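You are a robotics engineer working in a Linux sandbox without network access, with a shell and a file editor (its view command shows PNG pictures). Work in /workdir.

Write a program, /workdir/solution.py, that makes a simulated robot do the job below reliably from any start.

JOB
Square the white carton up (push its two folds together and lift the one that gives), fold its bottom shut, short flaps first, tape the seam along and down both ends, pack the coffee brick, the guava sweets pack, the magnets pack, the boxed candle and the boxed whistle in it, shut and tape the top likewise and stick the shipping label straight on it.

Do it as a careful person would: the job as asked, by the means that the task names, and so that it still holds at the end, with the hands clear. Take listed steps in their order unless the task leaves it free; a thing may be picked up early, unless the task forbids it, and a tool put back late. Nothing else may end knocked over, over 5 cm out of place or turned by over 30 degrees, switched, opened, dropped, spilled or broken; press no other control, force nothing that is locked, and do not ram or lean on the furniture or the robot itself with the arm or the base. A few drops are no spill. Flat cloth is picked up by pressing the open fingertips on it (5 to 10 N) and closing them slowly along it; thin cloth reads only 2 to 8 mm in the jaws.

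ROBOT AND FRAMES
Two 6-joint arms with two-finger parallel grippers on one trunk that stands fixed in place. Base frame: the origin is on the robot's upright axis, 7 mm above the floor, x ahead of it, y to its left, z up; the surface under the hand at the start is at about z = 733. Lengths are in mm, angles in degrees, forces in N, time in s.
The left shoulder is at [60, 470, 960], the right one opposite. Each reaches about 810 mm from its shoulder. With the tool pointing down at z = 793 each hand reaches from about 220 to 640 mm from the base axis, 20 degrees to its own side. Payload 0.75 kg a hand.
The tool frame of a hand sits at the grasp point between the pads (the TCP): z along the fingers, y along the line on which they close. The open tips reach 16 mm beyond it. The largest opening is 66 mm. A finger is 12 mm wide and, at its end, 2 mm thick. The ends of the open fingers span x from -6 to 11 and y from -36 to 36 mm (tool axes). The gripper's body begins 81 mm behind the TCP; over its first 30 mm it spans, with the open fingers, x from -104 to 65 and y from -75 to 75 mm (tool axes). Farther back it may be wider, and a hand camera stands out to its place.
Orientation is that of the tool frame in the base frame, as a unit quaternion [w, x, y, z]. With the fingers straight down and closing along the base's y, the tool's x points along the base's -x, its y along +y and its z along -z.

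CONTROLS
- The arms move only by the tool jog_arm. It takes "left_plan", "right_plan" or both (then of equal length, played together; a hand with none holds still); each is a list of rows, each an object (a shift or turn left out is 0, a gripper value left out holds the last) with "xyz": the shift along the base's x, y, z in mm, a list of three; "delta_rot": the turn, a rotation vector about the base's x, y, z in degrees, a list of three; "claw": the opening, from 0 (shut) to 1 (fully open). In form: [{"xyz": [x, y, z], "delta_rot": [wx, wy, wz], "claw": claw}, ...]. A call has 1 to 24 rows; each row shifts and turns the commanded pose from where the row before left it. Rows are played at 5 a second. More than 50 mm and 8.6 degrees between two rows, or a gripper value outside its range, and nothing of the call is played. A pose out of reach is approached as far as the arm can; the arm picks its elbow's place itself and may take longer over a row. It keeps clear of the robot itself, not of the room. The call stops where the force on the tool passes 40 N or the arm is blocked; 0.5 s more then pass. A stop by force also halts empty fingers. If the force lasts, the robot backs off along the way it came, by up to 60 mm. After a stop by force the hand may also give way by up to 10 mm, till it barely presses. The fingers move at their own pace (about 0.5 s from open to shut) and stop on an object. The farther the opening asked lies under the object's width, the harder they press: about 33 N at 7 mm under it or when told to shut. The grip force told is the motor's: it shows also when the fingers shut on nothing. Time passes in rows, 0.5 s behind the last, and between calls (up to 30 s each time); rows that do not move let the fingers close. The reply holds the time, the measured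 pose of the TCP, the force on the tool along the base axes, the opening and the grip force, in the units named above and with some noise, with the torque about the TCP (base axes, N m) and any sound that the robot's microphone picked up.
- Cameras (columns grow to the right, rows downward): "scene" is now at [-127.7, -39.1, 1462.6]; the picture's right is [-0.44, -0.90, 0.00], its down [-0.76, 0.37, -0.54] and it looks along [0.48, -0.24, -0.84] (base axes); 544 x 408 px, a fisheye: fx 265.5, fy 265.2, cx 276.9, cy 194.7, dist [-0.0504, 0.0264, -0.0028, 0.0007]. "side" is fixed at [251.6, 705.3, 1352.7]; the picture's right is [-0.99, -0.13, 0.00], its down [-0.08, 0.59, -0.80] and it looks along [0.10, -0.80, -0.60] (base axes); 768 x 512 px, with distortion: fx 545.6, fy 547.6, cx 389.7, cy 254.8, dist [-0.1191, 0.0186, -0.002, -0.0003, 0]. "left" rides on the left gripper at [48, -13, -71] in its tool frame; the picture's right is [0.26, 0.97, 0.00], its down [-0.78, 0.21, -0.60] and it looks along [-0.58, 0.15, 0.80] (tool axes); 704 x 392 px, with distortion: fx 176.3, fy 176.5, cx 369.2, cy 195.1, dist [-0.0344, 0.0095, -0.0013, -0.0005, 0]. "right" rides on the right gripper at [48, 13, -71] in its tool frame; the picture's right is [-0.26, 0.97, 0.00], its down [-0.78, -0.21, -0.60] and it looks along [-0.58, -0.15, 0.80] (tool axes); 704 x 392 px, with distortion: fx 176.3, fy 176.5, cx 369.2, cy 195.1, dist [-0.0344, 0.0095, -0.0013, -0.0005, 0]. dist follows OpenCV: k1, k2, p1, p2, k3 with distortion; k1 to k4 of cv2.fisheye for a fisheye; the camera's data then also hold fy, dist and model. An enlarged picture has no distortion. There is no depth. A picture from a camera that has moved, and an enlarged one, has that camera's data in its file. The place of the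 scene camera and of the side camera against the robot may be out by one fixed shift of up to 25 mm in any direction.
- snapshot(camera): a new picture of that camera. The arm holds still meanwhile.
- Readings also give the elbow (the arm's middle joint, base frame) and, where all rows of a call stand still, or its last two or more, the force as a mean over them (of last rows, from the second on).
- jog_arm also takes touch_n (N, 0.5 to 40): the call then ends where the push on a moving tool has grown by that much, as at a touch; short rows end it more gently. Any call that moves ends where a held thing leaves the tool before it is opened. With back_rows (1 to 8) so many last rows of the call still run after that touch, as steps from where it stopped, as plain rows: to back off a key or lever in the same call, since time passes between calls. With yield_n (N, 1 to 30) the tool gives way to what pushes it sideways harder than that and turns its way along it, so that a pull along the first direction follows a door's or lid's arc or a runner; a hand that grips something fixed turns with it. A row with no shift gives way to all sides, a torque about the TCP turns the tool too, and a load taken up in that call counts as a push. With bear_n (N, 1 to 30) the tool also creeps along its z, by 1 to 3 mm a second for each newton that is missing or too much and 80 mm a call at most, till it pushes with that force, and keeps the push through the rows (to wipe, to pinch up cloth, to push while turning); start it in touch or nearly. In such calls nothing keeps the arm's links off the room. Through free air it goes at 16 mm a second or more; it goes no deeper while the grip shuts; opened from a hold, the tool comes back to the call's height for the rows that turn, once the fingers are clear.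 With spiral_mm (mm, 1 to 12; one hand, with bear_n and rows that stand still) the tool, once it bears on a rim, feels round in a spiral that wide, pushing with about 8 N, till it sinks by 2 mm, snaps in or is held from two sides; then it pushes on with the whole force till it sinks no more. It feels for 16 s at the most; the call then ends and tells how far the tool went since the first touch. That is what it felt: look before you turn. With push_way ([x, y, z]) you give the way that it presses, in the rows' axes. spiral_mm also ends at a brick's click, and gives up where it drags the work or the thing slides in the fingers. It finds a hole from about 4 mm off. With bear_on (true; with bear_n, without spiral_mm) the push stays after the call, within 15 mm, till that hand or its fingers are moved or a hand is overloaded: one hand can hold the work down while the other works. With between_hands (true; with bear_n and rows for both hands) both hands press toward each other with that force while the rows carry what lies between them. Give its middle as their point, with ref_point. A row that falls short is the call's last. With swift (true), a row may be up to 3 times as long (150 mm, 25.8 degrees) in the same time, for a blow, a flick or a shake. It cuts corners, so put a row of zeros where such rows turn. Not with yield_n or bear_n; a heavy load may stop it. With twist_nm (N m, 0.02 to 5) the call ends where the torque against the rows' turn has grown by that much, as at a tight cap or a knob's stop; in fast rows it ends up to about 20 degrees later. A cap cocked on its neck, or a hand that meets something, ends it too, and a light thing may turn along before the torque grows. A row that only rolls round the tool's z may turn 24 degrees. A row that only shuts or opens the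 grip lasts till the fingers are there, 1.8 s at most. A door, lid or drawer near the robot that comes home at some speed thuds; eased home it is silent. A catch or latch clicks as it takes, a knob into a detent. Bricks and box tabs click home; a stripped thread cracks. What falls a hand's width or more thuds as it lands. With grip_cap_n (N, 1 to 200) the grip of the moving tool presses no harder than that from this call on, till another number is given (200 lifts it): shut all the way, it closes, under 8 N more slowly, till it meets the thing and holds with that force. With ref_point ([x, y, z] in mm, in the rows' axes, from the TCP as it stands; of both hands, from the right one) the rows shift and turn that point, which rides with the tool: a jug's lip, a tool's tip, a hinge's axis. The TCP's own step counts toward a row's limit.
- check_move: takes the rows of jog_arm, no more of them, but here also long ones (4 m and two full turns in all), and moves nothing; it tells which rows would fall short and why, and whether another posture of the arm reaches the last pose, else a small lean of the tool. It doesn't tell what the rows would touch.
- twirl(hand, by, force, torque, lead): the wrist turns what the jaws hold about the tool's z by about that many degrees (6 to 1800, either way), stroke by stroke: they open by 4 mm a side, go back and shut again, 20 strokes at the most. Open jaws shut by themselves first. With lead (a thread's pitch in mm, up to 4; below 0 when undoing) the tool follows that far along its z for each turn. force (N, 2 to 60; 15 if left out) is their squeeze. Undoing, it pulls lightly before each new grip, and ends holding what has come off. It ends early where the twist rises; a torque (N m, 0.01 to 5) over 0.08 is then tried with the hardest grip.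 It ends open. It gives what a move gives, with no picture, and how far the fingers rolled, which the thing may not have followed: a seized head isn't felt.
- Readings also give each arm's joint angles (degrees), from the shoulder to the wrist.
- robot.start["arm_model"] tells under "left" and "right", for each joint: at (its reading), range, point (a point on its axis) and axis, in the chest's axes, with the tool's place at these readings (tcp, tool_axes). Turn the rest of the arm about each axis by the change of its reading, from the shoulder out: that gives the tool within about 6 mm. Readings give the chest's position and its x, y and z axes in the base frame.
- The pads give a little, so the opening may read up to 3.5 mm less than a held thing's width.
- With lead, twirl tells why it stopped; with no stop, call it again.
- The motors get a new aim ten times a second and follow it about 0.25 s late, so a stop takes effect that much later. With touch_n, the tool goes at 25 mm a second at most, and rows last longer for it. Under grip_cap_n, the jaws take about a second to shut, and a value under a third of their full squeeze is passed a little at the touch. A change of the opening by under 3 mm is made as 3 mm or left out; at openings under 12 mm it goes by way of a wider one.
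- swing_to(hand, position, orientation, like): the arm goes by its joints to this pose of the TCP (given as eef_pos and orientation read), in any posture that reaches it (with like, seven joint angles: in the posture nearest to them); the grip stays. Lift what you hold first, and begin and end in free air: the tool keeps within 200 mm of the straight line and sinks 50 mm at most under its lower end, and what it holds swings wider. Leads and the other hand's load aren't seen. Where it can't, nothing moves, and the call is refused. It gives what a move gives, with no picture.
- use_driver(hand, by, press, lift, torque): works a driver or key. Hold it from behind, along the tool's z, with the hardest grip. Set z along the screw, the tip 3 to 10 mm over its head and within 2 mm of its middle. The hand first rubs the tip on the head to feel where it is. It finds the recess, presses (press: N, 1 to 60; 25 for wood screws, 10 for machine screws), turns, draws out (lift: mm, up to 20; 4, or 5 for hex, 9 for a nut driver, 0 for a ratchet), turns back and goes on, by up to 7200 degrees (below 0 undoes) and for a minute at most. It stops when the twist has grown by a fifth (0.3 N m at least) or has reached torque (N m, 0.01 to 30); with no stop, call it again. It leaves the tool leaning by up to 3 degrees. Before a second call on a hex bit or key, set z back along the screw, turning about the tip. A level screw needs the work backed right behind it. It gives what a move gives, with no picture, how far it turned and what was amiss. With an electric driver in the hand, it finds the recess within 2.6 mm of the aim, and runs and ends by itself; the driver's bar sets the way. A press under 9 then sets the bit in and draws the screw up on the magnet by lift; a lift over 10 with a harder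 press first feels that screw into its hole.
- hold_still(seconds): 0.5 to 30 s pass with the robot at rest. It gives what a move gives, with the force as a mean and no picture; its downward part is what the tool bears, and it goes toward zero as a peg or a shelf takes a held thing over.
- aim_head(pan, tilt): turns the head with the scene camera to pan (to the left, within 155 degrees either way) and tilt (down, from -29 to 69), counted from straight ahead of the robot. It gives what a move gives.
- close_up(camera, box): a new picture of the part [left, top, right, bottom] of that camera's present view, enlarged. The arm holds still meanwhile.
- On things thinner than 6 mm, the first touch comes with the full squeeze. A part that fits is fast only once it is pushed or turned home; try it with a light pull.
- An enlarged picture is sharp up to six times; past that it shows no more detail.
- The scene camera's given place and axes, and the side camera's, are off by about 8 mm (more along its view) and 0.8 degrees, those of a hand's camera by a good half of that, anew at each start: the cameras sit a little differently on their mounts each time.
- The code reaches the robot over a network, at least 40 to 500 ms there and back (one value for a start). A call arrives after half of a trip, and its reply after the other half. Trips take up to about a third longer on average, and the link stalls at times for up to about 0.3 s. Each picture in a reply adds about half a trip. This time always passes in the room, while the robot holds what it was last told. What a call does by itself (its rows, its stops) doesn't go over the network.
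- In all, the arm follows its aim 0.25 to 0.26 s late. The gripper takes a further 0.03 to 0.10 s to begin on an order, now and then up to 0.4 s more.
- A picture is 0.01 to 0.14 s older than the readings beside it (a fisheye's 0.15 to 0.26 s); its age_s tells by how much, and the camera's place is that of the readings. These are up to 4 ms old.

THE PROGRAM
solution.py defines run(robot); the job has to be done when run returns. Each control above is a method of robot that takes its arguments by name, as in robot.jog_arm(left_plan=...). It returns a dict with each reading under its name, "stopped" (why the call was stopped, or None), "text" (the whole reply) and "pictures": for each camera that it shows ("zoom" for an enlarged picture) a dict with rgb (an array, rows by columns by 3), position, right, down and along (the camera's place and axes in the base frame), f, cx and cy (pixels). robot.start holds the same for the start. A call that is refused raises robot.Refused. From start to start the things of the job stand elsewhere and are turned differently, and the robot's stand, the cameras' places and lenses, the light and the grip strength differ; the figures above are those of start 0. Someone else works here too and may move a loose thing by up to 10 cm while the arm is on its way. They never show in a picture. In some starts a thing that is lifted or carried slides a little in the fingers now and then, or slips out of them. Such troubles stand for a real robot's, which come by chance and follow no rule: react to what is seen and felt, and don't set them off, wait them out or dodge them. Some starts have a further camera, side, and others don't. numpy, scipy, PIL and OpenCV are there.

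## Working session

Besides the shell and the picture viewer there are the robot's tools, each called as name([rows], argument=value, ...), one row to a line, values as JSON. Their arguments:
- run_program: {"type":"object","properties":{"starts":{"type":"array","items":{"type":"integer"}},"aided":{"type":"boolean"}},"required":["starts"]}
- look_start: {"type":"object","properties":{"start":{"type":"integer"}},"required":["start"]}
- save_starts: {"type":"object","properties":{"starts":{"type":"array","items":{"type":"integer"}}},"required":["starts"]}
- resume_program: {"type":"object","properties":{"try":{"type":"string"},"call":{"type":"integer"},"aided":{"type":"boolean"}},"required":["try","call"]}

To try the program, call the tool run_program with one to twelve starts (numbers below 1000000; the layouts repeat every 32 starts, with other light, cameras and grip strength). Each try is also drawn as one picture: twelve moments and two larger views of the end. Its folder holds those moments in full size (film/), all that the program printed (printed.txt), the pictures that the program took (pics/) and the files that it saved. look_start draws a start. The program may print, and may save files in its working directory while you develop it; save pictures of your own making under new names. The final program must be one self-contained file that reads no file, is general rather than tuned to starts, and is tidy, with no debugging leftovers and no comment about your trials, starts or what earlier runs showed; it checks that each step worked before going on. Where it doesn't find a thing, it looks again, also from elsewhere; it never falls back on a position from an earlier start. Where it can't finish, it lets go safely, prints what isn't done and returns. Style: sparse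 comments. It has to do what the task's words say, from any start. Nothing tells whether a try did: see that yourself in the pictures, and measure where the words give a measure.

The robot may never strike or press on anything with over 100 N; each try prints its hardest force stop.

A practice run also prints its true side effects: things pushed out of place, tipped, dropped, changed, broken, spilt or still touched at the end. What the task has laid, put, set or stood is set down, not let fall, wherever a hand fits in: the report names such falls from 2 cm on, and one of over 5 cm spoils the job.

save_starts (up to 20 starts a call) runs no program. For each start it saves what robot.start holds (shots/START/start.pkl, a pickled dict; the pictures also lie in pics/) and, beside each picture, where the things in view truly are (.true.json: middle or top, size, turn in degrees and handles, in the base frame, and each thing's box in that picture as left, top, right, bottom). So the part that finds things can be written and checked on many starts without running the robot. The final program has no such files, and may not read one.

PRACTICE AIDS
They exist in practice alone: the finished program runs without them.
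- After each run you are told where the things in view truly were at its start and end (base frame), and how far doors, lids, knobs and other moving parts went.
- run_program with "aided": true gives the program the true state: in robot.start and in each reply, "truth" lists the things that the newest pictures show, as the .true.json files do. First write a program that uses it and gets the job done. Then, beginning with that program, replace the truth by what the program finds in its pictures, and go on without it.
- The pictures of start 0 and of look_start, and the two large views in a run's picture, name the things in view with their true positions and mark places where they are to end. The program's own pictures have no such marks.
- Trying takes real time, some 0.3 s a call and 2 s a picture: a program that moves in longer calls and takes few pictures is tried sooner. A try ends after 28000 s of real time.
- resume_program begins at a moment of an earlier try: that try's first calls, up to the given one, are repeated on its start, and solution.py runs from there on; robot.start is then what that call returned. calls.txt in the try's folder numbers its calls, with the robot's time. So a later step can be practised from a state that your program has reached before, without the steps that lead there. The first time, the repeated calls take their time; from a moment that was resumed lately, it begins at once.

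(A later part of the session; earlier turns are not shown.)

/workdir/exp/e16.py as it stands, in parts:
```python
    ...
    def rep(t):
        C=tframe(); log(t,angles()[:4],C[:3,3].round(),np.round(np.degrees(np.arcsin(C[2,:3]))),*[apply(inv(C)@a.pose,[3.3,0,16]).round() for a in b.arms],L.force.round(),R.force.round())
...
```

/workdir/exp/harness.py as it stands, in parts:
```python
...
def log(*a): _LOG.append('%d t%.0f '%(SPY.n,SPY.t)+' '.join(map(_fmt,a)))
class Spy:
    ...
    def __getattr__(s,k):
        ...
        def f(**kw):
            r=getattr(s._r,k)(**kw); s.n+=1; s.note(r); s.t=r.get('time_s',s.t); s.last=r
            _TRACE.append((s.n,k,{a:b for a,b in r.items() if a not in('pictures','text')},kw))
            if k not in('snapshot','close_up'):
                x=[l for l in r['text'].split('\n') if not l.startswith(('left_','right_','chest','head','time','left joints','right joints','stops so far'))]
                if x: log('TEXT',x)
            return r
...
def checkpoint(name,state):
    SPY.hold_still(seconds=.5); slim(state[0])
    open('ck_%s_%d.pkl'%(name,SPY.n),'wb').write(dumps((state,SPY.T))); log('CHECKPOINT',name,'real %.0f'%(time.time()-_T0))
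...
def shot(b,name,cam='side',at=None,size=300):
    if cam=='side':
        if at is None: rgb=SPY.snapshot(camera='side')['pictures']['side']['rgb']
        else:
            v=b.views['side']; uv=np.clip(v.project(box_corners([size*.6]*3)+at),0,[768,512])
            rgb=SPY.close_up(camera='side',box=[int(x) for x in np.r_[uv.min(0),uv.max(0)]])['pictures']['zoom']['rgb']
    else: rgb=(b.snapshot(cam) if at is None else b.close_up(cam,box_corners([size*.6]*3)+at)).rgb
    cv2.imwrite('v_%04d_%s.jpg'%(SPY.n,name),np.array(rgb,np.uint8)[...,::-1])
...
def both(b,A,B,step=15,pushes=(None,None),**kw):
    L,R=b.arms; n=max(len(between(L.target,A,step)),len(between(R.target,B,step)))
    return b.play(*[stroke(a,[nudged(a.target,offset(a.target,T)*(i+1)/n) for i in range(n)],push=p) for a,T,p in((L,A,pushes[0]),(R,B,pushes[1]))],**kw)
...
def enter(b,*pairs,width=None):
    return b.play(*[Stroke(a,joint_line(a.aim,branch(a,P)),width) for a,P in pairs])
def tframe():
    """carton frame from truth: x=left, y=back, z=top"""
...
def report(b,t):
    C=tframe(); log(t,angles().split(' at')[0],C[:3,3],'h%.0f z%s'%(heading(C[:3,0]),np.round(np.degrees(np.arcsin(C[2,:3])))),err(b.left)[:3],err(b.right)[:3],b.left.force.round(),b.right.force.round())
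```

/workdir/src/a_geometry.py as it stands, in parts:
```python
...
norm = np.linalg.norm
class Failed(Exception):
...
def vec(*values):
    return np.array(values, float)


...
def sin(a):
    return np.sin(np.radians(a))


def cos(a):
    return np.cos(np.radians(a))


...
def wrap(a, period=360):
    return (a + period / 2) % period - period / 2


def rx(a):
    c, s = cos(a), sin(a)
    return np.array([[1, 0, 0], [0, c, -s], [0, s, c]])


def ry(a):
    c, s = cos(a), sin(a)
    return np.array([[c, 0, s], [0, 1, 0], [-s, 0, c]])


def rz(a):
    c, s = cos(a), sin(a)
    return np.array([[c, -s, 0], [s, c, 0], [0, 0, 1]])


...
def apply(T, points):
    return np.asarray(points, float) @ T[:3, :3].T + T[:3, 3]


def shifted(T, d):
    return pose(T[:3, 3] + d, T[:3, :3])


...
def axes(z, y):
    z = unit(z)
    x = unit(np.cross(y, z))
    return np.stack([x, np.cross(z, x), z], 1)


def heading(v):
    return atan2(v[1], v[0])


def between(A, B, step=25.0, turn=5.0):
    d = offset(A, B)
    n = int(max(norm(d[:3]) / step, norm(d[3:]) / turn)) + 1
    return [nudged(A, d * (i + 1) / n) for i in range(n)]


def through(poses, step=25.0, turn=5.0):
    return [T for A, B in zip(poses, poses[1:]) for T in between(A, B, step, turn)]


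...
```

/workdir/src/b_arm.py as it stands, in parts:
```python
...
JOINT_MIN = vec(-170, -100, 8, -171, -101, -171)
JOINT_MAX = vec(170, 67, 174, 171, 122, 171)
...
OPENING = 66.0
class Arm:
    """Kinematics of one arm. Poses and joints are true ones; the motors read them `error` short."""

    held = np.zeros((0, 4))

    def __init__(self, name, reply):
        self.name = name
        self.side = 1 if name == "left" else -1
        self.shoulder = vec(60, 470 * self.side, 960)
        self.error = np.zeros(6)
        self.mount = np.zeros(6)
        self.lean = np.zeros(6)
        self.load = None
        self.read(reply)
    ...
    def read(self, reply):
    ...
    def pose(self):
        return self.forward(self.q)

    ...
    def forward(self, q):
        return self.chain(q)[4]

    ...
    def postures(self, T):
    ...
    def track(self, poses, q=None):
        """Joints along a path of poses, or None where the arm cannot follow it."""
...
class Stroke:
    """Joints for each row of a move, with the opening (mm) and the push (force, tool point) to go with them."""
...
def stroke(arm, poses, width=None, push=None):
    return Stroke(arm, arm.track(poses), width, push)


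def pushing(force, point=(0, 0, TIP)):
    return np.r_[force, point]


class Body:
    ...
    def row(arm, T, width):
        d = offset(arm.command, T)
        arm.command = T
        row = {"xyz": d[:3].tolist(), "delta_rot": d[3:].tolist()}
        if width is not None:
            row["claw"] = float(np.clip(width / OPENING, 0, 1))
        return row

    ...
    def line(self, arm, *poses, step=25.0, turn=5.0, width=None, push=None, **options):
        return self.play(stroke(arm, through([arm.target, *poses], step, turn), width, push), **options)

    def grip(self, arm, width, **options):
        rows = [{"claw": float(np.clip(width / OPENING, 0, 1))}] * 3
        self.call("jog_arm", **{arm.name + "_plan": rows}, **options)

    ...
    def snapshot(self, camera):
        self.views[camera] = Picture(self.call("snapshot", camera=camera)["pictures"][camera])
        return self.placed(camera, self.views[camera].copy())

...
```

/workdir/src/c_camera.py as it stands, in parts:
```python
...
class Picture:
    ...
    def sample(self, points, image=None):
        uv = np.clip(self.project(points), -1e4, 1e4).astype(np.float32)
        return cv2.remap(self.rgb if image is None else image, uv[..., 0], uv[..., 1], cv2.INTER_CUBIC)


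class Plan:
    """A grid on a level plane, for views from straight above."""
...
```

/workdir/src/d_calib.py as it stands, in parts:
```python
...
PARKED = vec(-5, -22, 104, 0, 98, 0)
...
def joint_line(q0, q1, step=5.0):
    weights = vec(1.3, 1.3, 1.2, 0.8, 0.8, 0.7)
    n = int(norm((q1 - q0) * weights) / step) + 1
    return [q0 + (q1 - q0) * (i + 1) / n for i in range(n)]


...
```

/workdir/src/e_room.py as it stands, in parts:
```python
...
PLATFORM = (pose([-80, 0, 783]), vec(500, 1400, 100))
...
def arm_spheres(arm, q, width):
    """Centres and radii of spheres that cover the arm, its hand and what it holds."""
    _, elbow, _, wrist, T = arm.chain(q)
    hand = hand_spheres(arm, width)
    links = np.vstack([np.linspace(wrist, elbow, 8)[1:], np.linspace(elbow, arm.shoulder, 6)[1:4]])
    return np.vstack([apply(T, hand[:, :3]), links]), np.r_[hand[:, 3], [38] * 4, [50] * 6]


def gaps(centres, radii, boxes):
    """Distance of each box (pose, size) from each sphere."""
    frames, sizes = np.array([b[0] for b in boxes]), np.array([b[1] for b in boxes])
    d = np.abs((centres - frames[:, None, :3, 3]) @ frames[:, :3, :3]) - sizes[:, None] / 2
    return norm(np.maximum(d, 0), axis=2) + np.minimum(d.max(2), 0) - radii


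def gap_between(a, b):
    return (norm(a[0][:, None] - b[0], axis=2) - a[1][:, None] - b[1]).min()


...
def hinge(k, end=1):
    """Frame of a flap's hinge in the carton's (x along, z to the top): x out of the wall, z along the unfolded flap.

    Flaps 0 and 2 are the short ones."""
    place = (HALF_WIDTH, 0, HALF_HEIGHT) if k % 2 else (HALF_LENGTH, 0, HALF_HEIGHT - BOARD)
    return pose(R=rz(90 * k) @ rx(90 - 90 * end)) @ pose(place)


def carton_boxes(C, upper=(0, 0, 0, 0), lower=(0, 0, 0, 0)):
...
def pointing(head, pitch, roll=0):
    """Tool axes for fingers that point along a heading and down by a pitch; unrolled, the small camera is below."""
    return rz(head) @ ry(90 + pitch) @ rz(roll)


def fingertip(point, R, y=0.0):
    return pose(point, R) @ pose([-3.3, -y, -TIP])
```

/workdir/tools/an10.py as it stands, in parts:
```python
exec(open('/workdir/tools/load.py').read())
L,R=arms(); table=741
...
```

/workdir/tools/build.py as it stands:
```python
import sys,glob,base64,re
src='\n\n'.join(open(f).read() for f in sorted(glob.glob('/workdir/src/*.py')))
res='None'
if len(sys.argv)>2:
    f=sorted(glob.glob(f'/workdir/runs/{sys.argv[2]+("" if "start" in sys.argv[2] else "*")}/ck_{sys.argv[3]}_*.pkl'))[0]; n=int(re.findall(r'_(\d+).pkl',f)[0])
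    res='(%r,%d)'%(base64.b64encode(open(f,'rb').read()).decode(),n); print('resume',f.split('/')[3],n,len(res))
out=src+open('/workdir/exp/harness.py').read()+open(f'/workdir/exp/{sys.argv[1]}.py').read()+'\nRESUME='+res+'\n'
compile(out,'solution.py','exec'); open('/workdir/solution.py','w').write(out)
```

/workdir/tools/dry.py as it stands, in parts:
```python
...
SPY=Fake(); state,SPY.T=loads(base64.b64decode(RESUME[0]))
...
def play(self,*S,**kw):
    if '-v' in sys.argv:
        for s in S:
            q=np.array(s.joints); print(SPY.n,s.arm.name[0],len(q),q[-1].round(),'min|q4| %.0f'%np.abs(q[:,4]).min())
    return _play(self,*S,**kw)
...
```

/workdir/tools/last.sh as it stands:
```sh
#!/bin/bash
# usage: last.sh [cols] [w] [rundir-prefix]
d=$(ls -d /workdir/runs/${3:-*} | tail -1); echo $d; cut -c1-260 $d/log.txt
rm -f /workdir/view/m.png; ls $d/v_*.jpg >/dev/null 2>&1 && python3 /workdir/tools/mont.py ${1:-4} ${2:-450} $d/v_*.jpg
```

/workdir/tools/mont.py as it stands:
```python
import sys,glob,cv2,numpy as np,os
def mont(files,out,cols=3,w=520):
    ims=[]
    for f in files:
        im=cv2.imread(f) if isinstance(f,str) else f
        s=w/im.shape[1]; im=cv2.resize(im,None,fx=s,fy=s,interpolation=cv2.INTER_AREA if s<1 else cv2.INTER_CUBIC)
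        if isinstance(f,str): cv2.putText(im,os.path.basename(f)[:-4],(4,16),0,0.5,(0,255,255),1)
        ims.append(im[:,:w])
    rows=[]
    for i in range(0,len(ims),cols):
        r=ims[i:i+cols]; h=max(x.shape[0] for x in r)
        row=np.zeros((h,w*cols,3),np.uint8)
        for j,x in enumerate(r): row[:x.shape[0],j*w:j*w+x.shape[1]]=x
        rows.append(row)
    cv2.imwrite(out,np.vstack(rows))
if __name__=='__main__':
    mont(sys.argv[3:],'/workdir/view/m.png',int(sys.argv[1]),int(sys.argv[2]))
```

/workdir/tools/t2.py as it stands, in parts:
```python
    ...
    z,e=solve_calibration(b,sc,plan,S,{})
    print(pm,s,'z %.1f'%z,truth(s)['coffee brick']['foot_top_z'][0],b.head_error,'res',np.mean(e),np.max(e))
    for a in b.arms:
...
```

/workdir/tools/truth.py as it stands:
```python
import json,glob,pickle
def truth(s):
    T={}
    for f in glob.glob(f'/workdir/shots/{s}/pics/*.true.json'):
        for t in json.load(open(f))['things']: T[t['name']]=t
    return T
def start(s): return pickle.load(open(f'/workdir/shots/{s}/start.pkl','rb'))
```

```bash
cd /workdir
cat >> exp/harness.py <<'EOF'
def kframe():
    C=tframe(); h=heading(C[:3,0]); return pose(C[:3,3],rz(135+wrap(h-135,180)))
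EOF
cat > exp/e14.py <<'EOF'
def main(robot,st):
    b,table=st
    L,R=b.arms
    b.snapshot('scene'); rep=lambda t:report(b,t)
    C0=tframe(); rep('start')
    C1=pose([370,-50,table+137],rz(137)@rx(180))
    def h(a,C,off=0): return C@fingertip([a.side*(126+off),20,0],axes([-a.side*cos(25),0,sin(25)],a.side*Y))
    up=shifted(C0,70*Z); Cs=through([C0,up,shifted(C1,40*Z)],15,4)+between(shifted(C1,40*Z),C1,5)
    lift=lambda T:shifted(T,80*Z)
    enter(b,*[(a,[lift(h(a,C0,50))]+[h(a,C) for C in Cs]) for a in b.arms],width=66)
    both(b,h(L,C0,20),h(R,C0,20)); both(b,h(L,C0),h(R,C0),5,learn=False); rep('touch')
    def go(Cs,f=8): b.play(*[stroke(a,[h(a,C) for C in Cs],push=[pushing(-f*a.side*C[:3,0]) for C in Cs]) for a in b.arms])
    go([C0]*2); rep('squeeze')
    for k in range(0,len(Cs),23): go(Cs[k:k+23]); rep(k)
    both(b,h(L,C1),h(R,C1),5,learn=False);both(b,h(L,C1,30),h(R,C1,30),8); rep('free'); b.snapshot('scene'); shot(b,'c','scene',C1[:3,3],600)
    checkpoint('up',(b,table))
    K=pose(C1[:3,3],rz(137)) if not SPY.fresh else kframe()
    def f(a,t,off=0): return K@hinge(1-a.side)@fingertip(apply(pose(R=ry(-t)),[4+off,0,68]),pointing(180,np.interp(t,[0,90,130],[20,60,65])))
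    both(b,f(L,0,20),f(R,0,20)); t0=0
    for t in(30,60,80,90,100,110,120):
        b.play(*[stroke(a,[f(a,u) for u in np.linspace(t0,t,(t-t0)//5+1)]) for a in b.arms],learn=False); t0=t; rep('fold %d'%t)
    shot(b,'f','scene',C1[:3,3],600)
    b.play(*[stroke(a,[f(a,u,5) for u in np.linspace(t,20,15)]) for a in b.arms],learn=False); rep('back')
    shot(b,'f','scene',C1[:3,3],600)
EOF
python3 tools/build.py e14 025 one && python3 tools/dry.py
```

```text
resume 025_start1 79 27539
  File "solution.py", line 762, in main
    enter(b,*[(a,[lift(h(a,C0,50))]+[h(a,C) for C in Cs]) for a in b.arms],width=66)
  File "solution.py", line 736, in enter
    return b.play(*[Stroke(a,joint_line(a.aim,branch(a,P)),width) for a,P in pairs])
  File "solution.py", line 733, in branch
    if not P: raise Failed(f'{a.name} no branch {[np.round(a.postures(T)) for T in poses]}')
Failed: right no branch [array([[ 33.,  20., 144., 163.,  74.,  95.],
       [ 33.,  20., 144., -17., -74., -85.]]), array([[ 40.,  37., 133., -10., -80., -88.]]), array([[ 40.,  34., 134., -10., -78., -88.]]), array([[ 40.,  31., 134., -10., -75., -87.]]), array([[ 40.       [ 38.,  22., 135., -15., -65., -82.]]), array([[ 36.,  19., 135., 159.,  60., 103.],
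       [ 36.,  19., 135., -21., -60., -77.]]), array([[ 34.,  17., 134., 153.,  55., 109.],
       [ 34.,  17., 134., -27., -55., -71.]]), array([[ 32.,  15., 132., 146.,  50., 116.],
       [ 32.,  15., 132., -34., -50., -64.]]), array([[ 30.,  14., 130., 138.,  47., 125.],
       [ 30.,  14., 130., -42., -47., -55.]]), array([[ 29.,  13., 128., 130.,  44., 134.],
       [ 29.,  13., 128., -50., -44., -46.]]), array([[ 27.,  13., 126., 121.,  43., 144.],
       [ 27.,  13., 126., -59., -43., -36.]]), array([[ 26.,  13., 123., 112.,  42., 154.],
       [ 26.,  13., 123., -68., -42., -26.]]), array([[ 25.,  13., 120., 103.,  43., 163.],
       [ 25.,  13., 120., -77., -43., -17.]]), array([[ 24.,  14., 116., -85., -45.,  -8.]]), array([[ 23.,  15., 113., -92., -47.,   0.]]), array([[ 22.,  16., 109., -98., -50.,   8.]]), array([[  21       [  21.,   18.,  105., -104.,  -53.,   14.]]), array([[  21.,   20.,  101.,   72.,   56., -160.],
       [  21.,   20.,  101., -108.,  -56.,   20.]]), array([[  20.,   22.,   97.,   69.,   60., -155.],
       [  20.,   22.,   97., -111.,  -60.,   25.]]), array([[  20.,   25.,   93.,   66.,   64., -150.],
       [  20.,   25.,   93., -114.,  -64.,   30.]]), array([[  20.,   27.,   89.,   63.,   68., -146.],
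       [  20.,   27.,   89., -117.,  -68.,   34.]]), array([[  20.,   30.,   84.,   61.,   72., -142.],
       [  20.,   30.,   84., -119.,  -72.,   38.]]), array([[  20.,   33.,   79.,   60.,   76., -138.],
       [  20.,   33.,   79., -120.,  -76.,   42.]]), array([[  20.,   36.,   74.,   58.,   81., -134.],
       [  20.,   36.,   74., -122.,  -81.,   46.]]), array([[  20.,   39.,   69.,   58.,   85., -131.],
       [  20.,   39.,   69., -122.,  -85.,   49.]]), array([[  20.,   43.,   64.,   57.,   89., -127.],
       [  20.,   43.,   64., -123.,  -89.,   53.]]), array([[  20.,   46.,   58.,   57.,   93., -123.],
       [  20.,   46.,   58., -123.,  -93.,   57.]]), array([[  20.,   50.,   52.,   57.,   98., -120.],
       [  20.,   50.,   52., -123.,  -98.,   60.]]), array([[  21.,   55.,   45.,   58.,  102., -115.]]), array([[  21.,   60.,   37.,   59.,  107., -110.]]), array([], dtype=float64), array([], dtype
['0 t0 start W86?/94.2 B[47? 0? 0? -1?] T[0? -0? 0? 0?] [449.3  -5.1 831.8] h75 z[-0. 90. -0.] [-3.  -0.7 -3.2] [-1.5 -0.  -1. ] [ 1.  1. -5.] [ 6.  2. -2.]']
```

resume_program(try="025_start1", call=79, aided=true)

```text
start 1: the program crashed; ended at 154 s after 0 calls; force stops 0; side effects: none; picture: runs/030_start1/film.png
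truly, at the start (base frame, mm): white carton middle [433.0, -7.0, 745.0], turned -100.0 degrees; coffee brick middle [365.0, 309.0, 761.0], turned -56.0 degrees; white carton inside top [389.0, 1.0, 831.0], turned -100.0 degrees; guava sweets pack middle [524.0, 325.0, 758.0], turned 149.0 degrees; magnets pack middle [521.0, 165.0, 755.0], turned 177.0 degrees; boxed candle middle [633.0, 269.0, 762.0], turned 73.0 degrees; boxed whistle middle [641.0, 83.0, 760.0], turned -138.0 degrees; shipping label middle [708.0, -240.0, 818.0], turned -105.0 degrees; white carton back bottom flap middle [311.0, -158.0, 754.0], turned to 0.0 degrees (shut 90.0, open 0.0); white carton left bottom flap middle [350.0, 43.0, 752.0], turned to 0.0 degrees (shut 90.0, open 0.0); white carton right bottom flap middle [309.0, -193.0, 748.0], turned to -0.0 degrees (shut 90.0, open 0.0); white carton left wall middle [438.0, 28.0, 752.0], turned to 2.0 degrees (shut 90.0, open 0.0); white carton front bottom flap middle [340.0, 9.0, 745.0], turned to 0.0 degrees (shut 90.0, open 0.0); white carton back wall middle [404.0, -174.0, 754.0], turned to 178.0 degrees (shut 90.0, open 0.0); white carton right wall middle [398.0, -209.0, 748.0], turned to 2.0 degrees (shut 90.0, open 0.0); white carton left top flap middle [527.0, 13.0, 752.0], turned to 0.0 degrees (shut 90.0, open 0.0)
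truly, at the end (base frame, mm): white carton middle [453.0, 0.0, 745.0], turned -107.0 degrees; coffee brick middle [363.0, 320.0, 761.0], turned -57.0 degrees; guava sweets pack middle [524.0, 325.0, 758.0], turned 149.0 degrees; magnets pack middle [519.0, 182.0, 755.0], turned 173.0 degrees; boxed candle middle [633.0, 269.0, 762.0], turned 73.0 degrees; boxed whistle middle [652.0, 81.0, 760.0], turned -131.0 degrees; shipping label middle [708.0, -240.0, 818.0], turned -105.0 degrees; white carton right wall middle [415.0, -122.0, 832.0], turned to 85.8 degrees (shut 90.0, open 0.0); white carton right top flap middle [501.0, -149.0, 831.0], turned to -0.0 degrees (shut 90.0, open 0.0); white carton right bottom flap middle [329.0, -95.0, 832.0], turned to 0.0 degrees (shut 90.0, open 0.0); white carton left bottom flap middle [406.0, 103.0, 830.0], turned to 46.9 degrees (shut 90.0, open 0.0); white carton back wall middle [451.0, -12.0, 918.0], turned to 94.2 degrees (shut 90.0, open 0.0); white carton back top flap middle [540.0, -40.0, 918.0], turned to 0.0 degrees (shut 90.0, open 0.0); white carton back bottom flap middle [361.0, 16.0, 920.0], turned to -1.2 degrees (shut 90.0, open 0.0); white carton left wall middle [488.0, 110.0, 832.0], turned to 85.8 degrees (shut 90.0, open 0.0); red tape gun middle [473.0, -392.0, 772.0], turned 13.0 degrees
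truly, parts that move: white carton back bottom flap turns from 90 (shut) to 0 (open) degrees: 0 at the start, -1.2 to 0 on the way, -1.2 at the end; white carton left bottom flap turns from 90 (shut) to 0 (open) degrees: 0 at the start, 0 to 46.9 on the way, 46.9 at the end; white carton right bottom flap turns from 90 (shut) to 0 (open) degrees: -0 at the start, -0 to -0 on the way, 0 at the end; white carton left wall turns from 90 (shut) to 0 (open) degrees: 2 at the start, 2 to 85.8 on the way, 85.8 at the end; white carton front bottom flap turns from 90 (shut) to 0 (open) degrees: 0 at the start, 0 to 0 on the way, 0 at the end; white carton back wall turns from 90 (shut) to 0 (open) degrees: 178 at the start, 94.2 to 178 on the way, 94.2 at the end; white carton right wall turns from 90 (shut) to 0 (open) degrees: 2 at the start, 2 to 85.8 on the way, 85.8 at the end; white carton left top flap turns from 90 (shut) to 0 (open) degrees: 0 at the start, 0 to 0 on the way, 0 at the end
Traceback (most recent call last):
  File "solution.py", line 3
    (
    ^
SyntaxError: '(' was never closed
```

```bash
cd /workdir && tools/last.sh 3 500
```

```text
/workdir/runs/030_start1cut: /workdir/runs/030_start1/log.txt: No such file or directory
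```

View /workdir/view/m.png

```text
The path /workdir/view/m.png does not exist. Please provide a valid path.
```

```bash
cd /workdir && sed -i "s/no branch {\[np.round(a.postures(T)) for T in poses\]}/no branch {[len(a.postures(T)) for T in poses]}/" exp/harness.py && cat > tools/t.py <<'EOF'
exec(open('/workdir/tools/load.py').read())
ims=[]
for s in range(32):
    st=start(s); T=truth(s); z=T['coffee brick']['foot_top_z'][0] if 'coffee brick' in T else 741
    P=Plan(z,(50,-850),(950,750),6.8)
    im=None
    for cam in ('left','right','scene','side'):
        if cam not in st['pictures']: continue
        p=Picture(st['pictures'][cam]); v=p.sample(P.points); good=v.max(2)>70
        im=v if im is None else np.where(good[...,None],v,im)
    im=np.ascontiguousarray(im[::-1,::-1,::-1])
    for x in(200,): cv2.line(im,(0,int((950-x)/6.8)),(999,int((950-x)/6.8)),(0,255,0))
    for y in(0,500): cv2.line(im,(int((750-y)/6.8),0),(int((750-y)/6.8),999),(255,255,0))
    cv2.putText(im,str(s),(2,12),0,.45,(0,255,255)); im[-1]=255; im[:,-1]=255; ims.append(im)
cv2.imwrite('/workdir/view/m.png',np.vstack([np.hstack(ims[i:i+8]) for i in range(0,32,8)]))
EOF
python3 tools/t.py
```

```text
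(no output)
```

View /workdir/view/m.png

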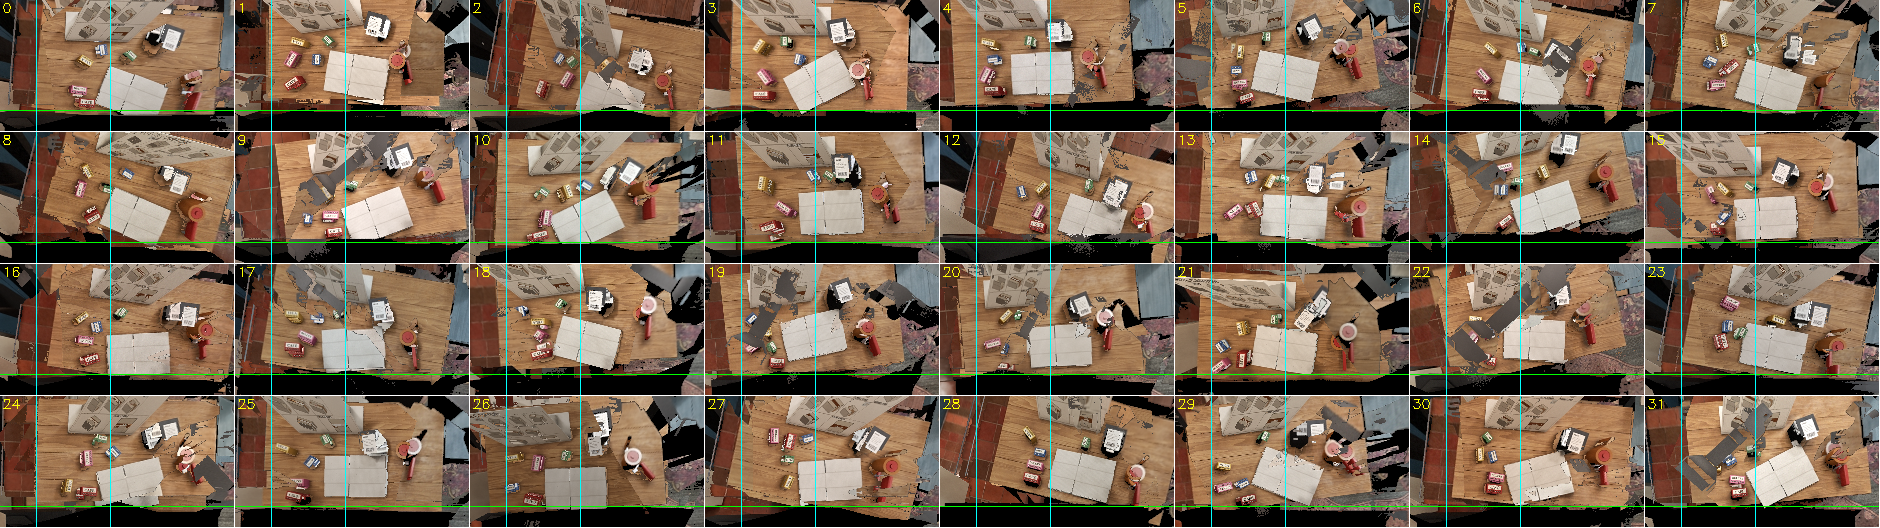

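```bash
cd /workdir && sed -i 's/\[370,-50,table+137\],rz(137)/[385,-70,table+137],rz(127)/; s/rz(137)/rz(127)/; s/cos(25),0,sin(25)/cos(30),0,sin(30)/' exp/e14.py && python3 tools/build.py e14 025 one && python3 tools/dry.py -v
```

```text
resume 025_start1 79 27539
0 l 19 [ 15.  34. 111. -65. -74. -58.] min|q4| 74
0 r 27 [ 38.  20. 145.  -8. -74. -88.] min|q4| 2
2 l 6 [ 19.  47. 107. -59. -76. -68.] min|q4| 74
2 r 6 [ 42.  40. 136.  -3. -85. -89.] min|q4| 76
3 l 5 [ 22.  47. 107. -56. -75. -68.] min|q4| 75
3 r 5 [ 44.  40. 132.  -1. -82. -90.] min|q4| 82
4 l 2 [ 22.  47. 107. -56. -75. -68.] min|q4| 75
4 r 2 [ 44.  40. 132.  -1. -82. -90.] min|q4| 82
5 l 23 [ 50.  18. 132.  -6. -42. -25.] min|q4| 42
5 r 23 [  18.   25.   93. -119.  -65.   40.] min|q4| 37
6 l 17 [ 61.  16. 127.  17. -24. -12.] min|q4| 17
6 r 17 [  17.   52.   59. -125.  -95.   62.] min|q4| 69
7 l 1 [ 61.  16. 127.  17. -24. -12.] min|q4| 24
7 r 1 [  17.   52.   59. -125.  -95.   62.] min|q4| 95
8 l 4 [ 62.  12. 134.  17. -27. -11.] min|q4| 25
8 r 4 [  14.   55.   54. -126.  -99.   63.] min|q4| 96
  File "solution.py", line 771, in main
    both(b,f(L,0,20),f(R,0,20)); t0=0
  File "solution.py", line 730, in both
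    return b.play(*[stroke(a,[nudged(a.target,offset(a.target,T)*(i+1)/n) for i in range(n)],push=p) for a,T,p in((L,A,pushes[0]),(R,B,pushes[1]))],**kw)
  File "solution.py", line 271, in stroke
    return Stroke(arm, arm.track(poses), width, push)
  File "solution.py", line 259, in __init__
    raise Failed(f"the {arm.name} arm does not reach")
Failed: the right arm does not reach

['9 t0 free W86?/94.2 B[47? 0? 0? -1?] T[0? -0? 0? 0?] [449.3  -5.1 831.8] h75 z[-0. 90. -0.] [0. 0. 0.] [0. 0. 0.] [ 1.  1. -5.] [ 6.  2. -2.]']
```

```bash
cd /workdir && sed -i 's/\[385,-70,table+137\],rz(127)/[385,-70,table+137],rz(108)/; s/rz(127)/rz(108)/; s/\[20,60,65\]/[35,65,70]/' exp/e14.py && python3 tools/build.py e14 025 one && python3 tools/dry.py -v | tail -22
```

```text
resume 025_start1 79 27539
10 r 7 [  23.   18.   89. -133.  -75.   81.] min|q4| 75
11 l 7 [  54.   21.   84. -164.  -42.  153.] min|q4| 31
11 r 7 [  30.   19.   87. -143.  -70.   91.] min|q4| 70
12 l 5 [  55.   27.   76. -169.  -50.  158.] min|q4| 42
12 r 5 [  34.   21.   86. -151.  -68.   96.] min|q4| 68
13 l 3 [  55.   30.   73. -171.  -54.  160.] min|q4| 50
13 r 3 [  36.   22.   85. -154.  -67.   99.] min|q4| 67
14 l 3 [  55.   31.   73. -172.  -54.  160.] min|q4| 54
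14 r 3 [  36.   23.   86. -155.  -66.   99.] min|q4| 66
15 l 3 [  55.   32.   73. -172.  -54.  160.] min|q4| 54
15 r 3 [  36.   24.   87. -156.  -64.   99.] min|q4| 64
16 l 3 [  55.   32.   74. -173.  -54.  160.] min|q4| 54
16 r 3 [  36.   24.   88. -157.  -63.   99.] min|q4| 63
  File "solution.py", line 775, in main
    b.play(*[stroke(a,[f(a,u,5) for u in np.linspace(t,20,15)]) for a in b.arms],learn=False); rep('back')
  File "solution.py", line 271, in stroke
    return Stroke(arm, arm.track(poses), width, push)
  File "solution.py", line 259, in __init__
    raise Failed(f"the {arm.name} arm does not reach")
Failed: the left arm does not reach

['17 t0 fold 120 W86?/94.2 B[47? 0? 0? -1?] T[0? -0? 0? 0?] [449.3  -5.1 831.8] h75 z[-0. 90. -0.] [0. 0. 0.] [0. 0. 0.] [ 1.  1. -5.] [ 6.  2. -2.]']
```

```bash
cd /workdir && cat >> src/e_room.py <<'EOF'


def joint_distance(a, b):
    return norm((a - b) * vec(1.3, 1.3, 1.2, 0.8, 0.8, 0.7))


def within_limits(arm, q):
    return np.all(q - arm.error > JOINT_MIN) and np.all(q - arm.error < JOINT_MAX)


def free_path(arm, goal, boxes, other, width, margin=25.0):
    """Corners of a path by the joints that keeps clear of the boxes and of the other arm's spheres."""

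    def clearance(q):
        spheres = arm_spheres(arm, q, width)
        return min(gaps(*spheres, boxes).min(), gap_between(spheres, other))

    def clear(a, b):
        line = joint_line(a, b, 2)
        return all(clearance(q) > min(margin, *[c - 3 + joint_distance(q, end) for end, c in ends])
                   for k in (3, 1, 2, 0) for q in line[k::4])

    def near(q):
        if random.random() < 0.5:
            return q + random.normal(size=6) * vec(15, 12, 15, 30, 25, 30) + random.random() * (PARKED - q) * [0.5, 1, 1, 0, 0, 0]
        T = arm.forward(q)
        away = random.uniform(0, 130) * Z - random.uniform(0, 110) * T[:3, 2] + random.normal(size=3) * 12
        return (arm.track(between(T, shifted(T, away)), q) or [q])[-1]

    random = np.random.default_rng(0)
    ends = [(q, clearance(q)) for q in (arm.aim, goal)]
    trees = [[arm.aim]], [[goal]]
    for k in range(500):
        mine, theirs = trees[k % 2], trees[1 - k % 2]
        path = mine[random.integers(len(mine))]
        q = near(path[-1]) if k else arm.aim
        if k and not (within_limits(arm, q) and arm.postures(arm.forward(q)) and clear(path[-1], q)):
            continue
        mine.append(path + [q])
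        for rest in sorted(theirs, key=lambda p: joint_distance(p[-1], q))[:3]:
            if clear(q, rest[-1]):
                found, corners = (mine[-1] + rest[::-1])[::1 - 2 * (k % 2)], []
                while len(found) > 1:
                    found = found[next(i for i in range(len(found) - 1, 0, -1) if i == 1 or clear(found[0], found[i])):]
                    corners.append(found[0])
                return corners
    return None


def travel(body, boxes, *goals):
    """Takes arms to (arm, joints, opening) through free air, together where they do not meet."""
    for order in (goals, goals[::-1]):
        at = {a: (a.aim, a.width) for a in body.arms}
        strokes = []
        for arm, goal, width in order:
            other = body.right if arm is body.left else body.left
            widest = max(arm.width, width or 0)
            corners = free_path(arm, goal, boxes, arm_spheres(other, *at[other]), widest)
            if corners is None:
                break
            rows = [q for a, b in zip([arm.aim] + corners, corners) for q in joint_line(a, b, 6.5) + [b]]
            late = np.clip(np.linspace(-1, 2, len(rows)), 0, 1)
            strokes.append(Stroke(arm, rows, None if width is None else np.where(late > 0, width, arm.opening)))
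            at[arm] = goal, widest
        else:
            rows = itertools.zip_longest(*[s.joints for s in strokes])
            apart = len(strokes) == 1 or all(gap_between(*[arm_spheres(s.arm, s.joints[-1] if q is None else q, OPENING)
                                                           for s, q in zip(strokes, row)]) > 50 for row in rows)
            for group in [strokes] if apart else [[s] for s in strokes]:
                stopped = body.play(*group)
                if stopped:
                    return stopped
            return None
    raise Failed("no free way for the " + " and ".join(g[0].name for g in goals) + " arm")


def entry(arm, poses):
    """Joints at the first of these poses from which the arm can follow them all, or None."""
    path = [poses[0]] + through(poses)
    tracks = [np.array(t) for t in (arm.track(path, q) for q in arm.postures(poses[0])) if t is not None]

    def cost(t):
        return joint_distance(t[0], arm.aim) + 20 * max(0, np.abs(t[:, [3, 5]]).max() - 155)

    return min(tracks, key=cost)[0] if tracks else None
EOF
python3 - <<'EOF'
s=open('/workdir/src/b_arm.py').read()
s=s.replace("    held = np.zeros((0, 4))\n","    held = np.zeros((0, 4))\n    opening = OPENING\n")
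s=s.replace('''        if width is not None:
            row["claw"]''','''        if width is not None:
            arm.opening = width
            row["claw"]''')
s=s.replace('''    def grip(self, arm, width, **options):
''','''    def grip(self, arm, width, **options):
        arm.opening = width
''')
open('/workdir/src/b_arm.py','w').write(s)
s=open('/workdir/exp/harness.py').read()
s+='''def troom(table,skip=()):
    B=[(pose([600,0,table-50]),vec(1200,2000,100)),PLATFORM]
    for n,t in SPY.T.items():
        if n in skip: continue
        if n in('coffee brick','guava sweets pack','magnets pack','boxed candle','boxed whistle','label feeder','red tape gun'): B.append((pose(t['centre'],rz(t['yaw'])),vec(*t['size'])))
    if 'carton' not in skip:
        g=lambda e,o:[SPY.T.get(f'{n} {e} flap',{}).get('now',0) for n in o]
        B+=carton_boxes(tframe(),g('top',('left','back','right','front')),g('bottom',('left','front','right','back')))
    return B
def fly(b,B,*goals):
    G=[]
    for a,P,w in goals:
        q=entry(a,P) if isinstance(P,list) else P
        if q is None: raise Failed(f'{a.name} no entry {[len(a.postures(T)) for T in P]}')
        G.append((a,q,w))
    r=travel(b,B,*G)
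    for a,q,w in G:
        if np.abs(a.q-q).max()>6: log('POSTURE OFF',a.name,a.q,q)
    return r
'''
open('/workdir/exp/harness.py','w').write(s)
s=open('/workdir/exp/e14.py').read()
s=s.replace("enter(b,*[(a,[lift(h(a,C0,50))]+[h(a,C) for C in Cs]) for a in b.arms],width=66)","fly(b,troom(table),*[(a,[shifted(h(a,C0,30),20*Z)]+[h(a,C) for C in Cs],66) for a in b.arms])")
s=s.replace("both(b,f(L,0,20),f(R,0,20)); t0=0","fly(b,troom(table,['carton'])+carton_boxes(K),*[(a,[f(a,0,20),f(a,0),f(a,45),f(a,90),f(a,120)],66) for a in b.arms]); t0=0")
s=s.replace("[35,65,70]","[45,65,70]")
open('/workdir/exp/e14.py','w').write(s)
EOF
python3 tools/build.py e14 025 one && time python3 tools/dry.py -v | awk 'NR<24 || /dry|File|Fail/'
```

```text
resume 025_start1 79 27539
0 l 18 [ 17.  43. 109. -61. -76. -66.] min|q4| 74
0 r 23 [ 40.  35. 139.  -5. -83. -89.] min|q4| 0
2 l 2 [ 19.  47. 107. -59. -76. -68.] min|q4| 76
2 r 2 [ 42.  40. 136.  -3. -85. -89.] min|q4| 84
3 l 5 [ 22.  47. 107. -56. -75. -68.] min|q4| 75
3 r 5 [ 44.  40. 132.  -1. -82. -90.] min|q4| 82
4 l 2 [ 22.  47. 107. -56. -75. -68.] min|q4| 75
4 r 2 [ 44.  40. 132.  -1. -82. -90.] min|q4| 82
5 l 23 [ 39.  17. 123. -49. -36.   7.] min|q4| 36
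5 r 23 [  17.   18.  108. -109.  -57.   39.] min|q4| 37
6 l 15 [ 44.  19. 122. -56. -30.  37.] min|q4| 26
6 r 15 [  14.   34.   94. -116.  -75.   55.] min|q4| 60
7 l 1 [ 44.  19. 122. -56. -30.  37.] min|q4| 30
7 r 1 [  14.   34.   94. -116.  -75.   55.] min|q4| 75
8 l 4 [ 41.  16. 128. -56. -32.  34.] min|q4| 30
8 r 4 [  10.   35.   93. -119.  -78.   53.] min|q4| 76
9 l 34 [ 48.   2. 110.  34.  31. -48.] min|q4| 0
9 r 10 [  16.   17.   89. -134.  -81.   77.] min|q4| 79
11 l 7 [ 52.  13.  92.  19.  40. -31.] min|q4| 31
11 r 7 [  26.   17.   87. -140.  -75.   87.] min|q4| 75
12 l 7 [ 54.  22.  81.  13.  48. -24.] min|q4| 40
12 r 7 [  32.   19.   85. -147.  -71.   94.] min|q4| 71
13 l 5 [ 55.  27.  75.  10.  52. -21.] min|q4| 48
dry ok 19 calls
real	0m1.137s
user	0m1.135s
sys	0m0.102s
```

```bash
cd /workdir && ls . src exp tools && cat exp/e14.py
```

```text
.:
exp
pics
runs
shots
solution.py
src
start0
tools
view

exp:
e1.py
e10.py
e11.py
e12.py
e13.py
e14.py
e15.py
e16.py
e2.py
e3.py
e4.py
e5.py
e6.py
e7.py
e8.py
e9.py
harness.py
lib0.py

src:
a_geometry.py
b_arm.py
c_camera.py
d_calib.py
e_room.py

tools:
an1.py
an10.py
an2.py
an3.py
an4.py
an5.py
an6.py
an7.py
an8.py
an9.py
build.py
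dry.py
last.sh
layouts.py
load.py
mont.py
t.py
t2.py
truth.py
def main(robot,st):
    b,table=st
    L,R=b.arms
    b.snapshot('scene'); rep=lambda t:report(b,t)
    C0=tframe(); rep('start')
    C1=pose([385,-70,table+137],rz(108)@rx(180))
    def h(a,C,off=0): return C@fingertip([a.side*(126+off),20,0],axes([-a.side*cos(30),0,sin(30)],a.side*Y))
    up=shifted(C0,70*Z); Cs=through([C0,up,shifted(C1,40*Z)],15,4)+between(shifted(C1,40*Z),C1,5)
    lift=lambda T:shifted(T,80*Z)
    fly(b,troom(table),*[(a,[shifted(h(a,C0,30),20*Z)]+[h(a,C) for C in Cs],66) for a in b.arms])
    both(b,h(L,C0,20),h(R,C0,20)); both(b,h(L,C0),h(R,C0),5,learn=False); rep('touch')
    def go(Cs,f=8): b.play(*[stroke(a,[h(a,C) for C in Cs],push=[pushing(-f*a.side*C[:3,0]) for C in Cs]) for a in b.arms])
    go([C0]*2); rep('squeeze')
    for k in range(0,len(Cs),23): go(Cs[k:k+23]); rep(k)
    both(b,h(L,C1),h(R,C1),5,learn=False);both(b,h(L,C1,30),h(R,C1,30),8); rep('free'); b.snapshot('scene'); shot(b,'c','scene',C1[:3,3],600)
    checkpoint('up',(b,table))
    K=pose(C1[:3,3],rz(108)) if not SPY.fresh else kframe()
    def f(a,t,off=0): return K@hinge(1-a.side)@fingertip(apply(pose(R=ry(-t)),[4+off,0,68]),pointing(180,np.interp(t,[0,90,130],[45,65,70])))
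    fly(b,troom(table,['carton'])+carton_boxes(K),*[(a,[f(a,0,20),f(a,0),f(a,45),f(a,90),f(a,120)],66) for a in b.arms]); t0=0
    for t in(30,60,80,90,100,110,120):
        b.play(*[stroke(a,[f(a,u) for u in np.linspace(t0,t,(t-t0)//5+1)]) for a in b.arms],learn=False); t0=t; rep('fold %d'%t)
    shot(b,'f','scene',C1[:3,3],600)
    b.play(*[stroke(a,[f(a,u,5) for u in np.linspace(t,20,15)]) for a in b.arms],learn=False); rep('back')
    shot(b,'f','scene',C1[:3,3],600)
```

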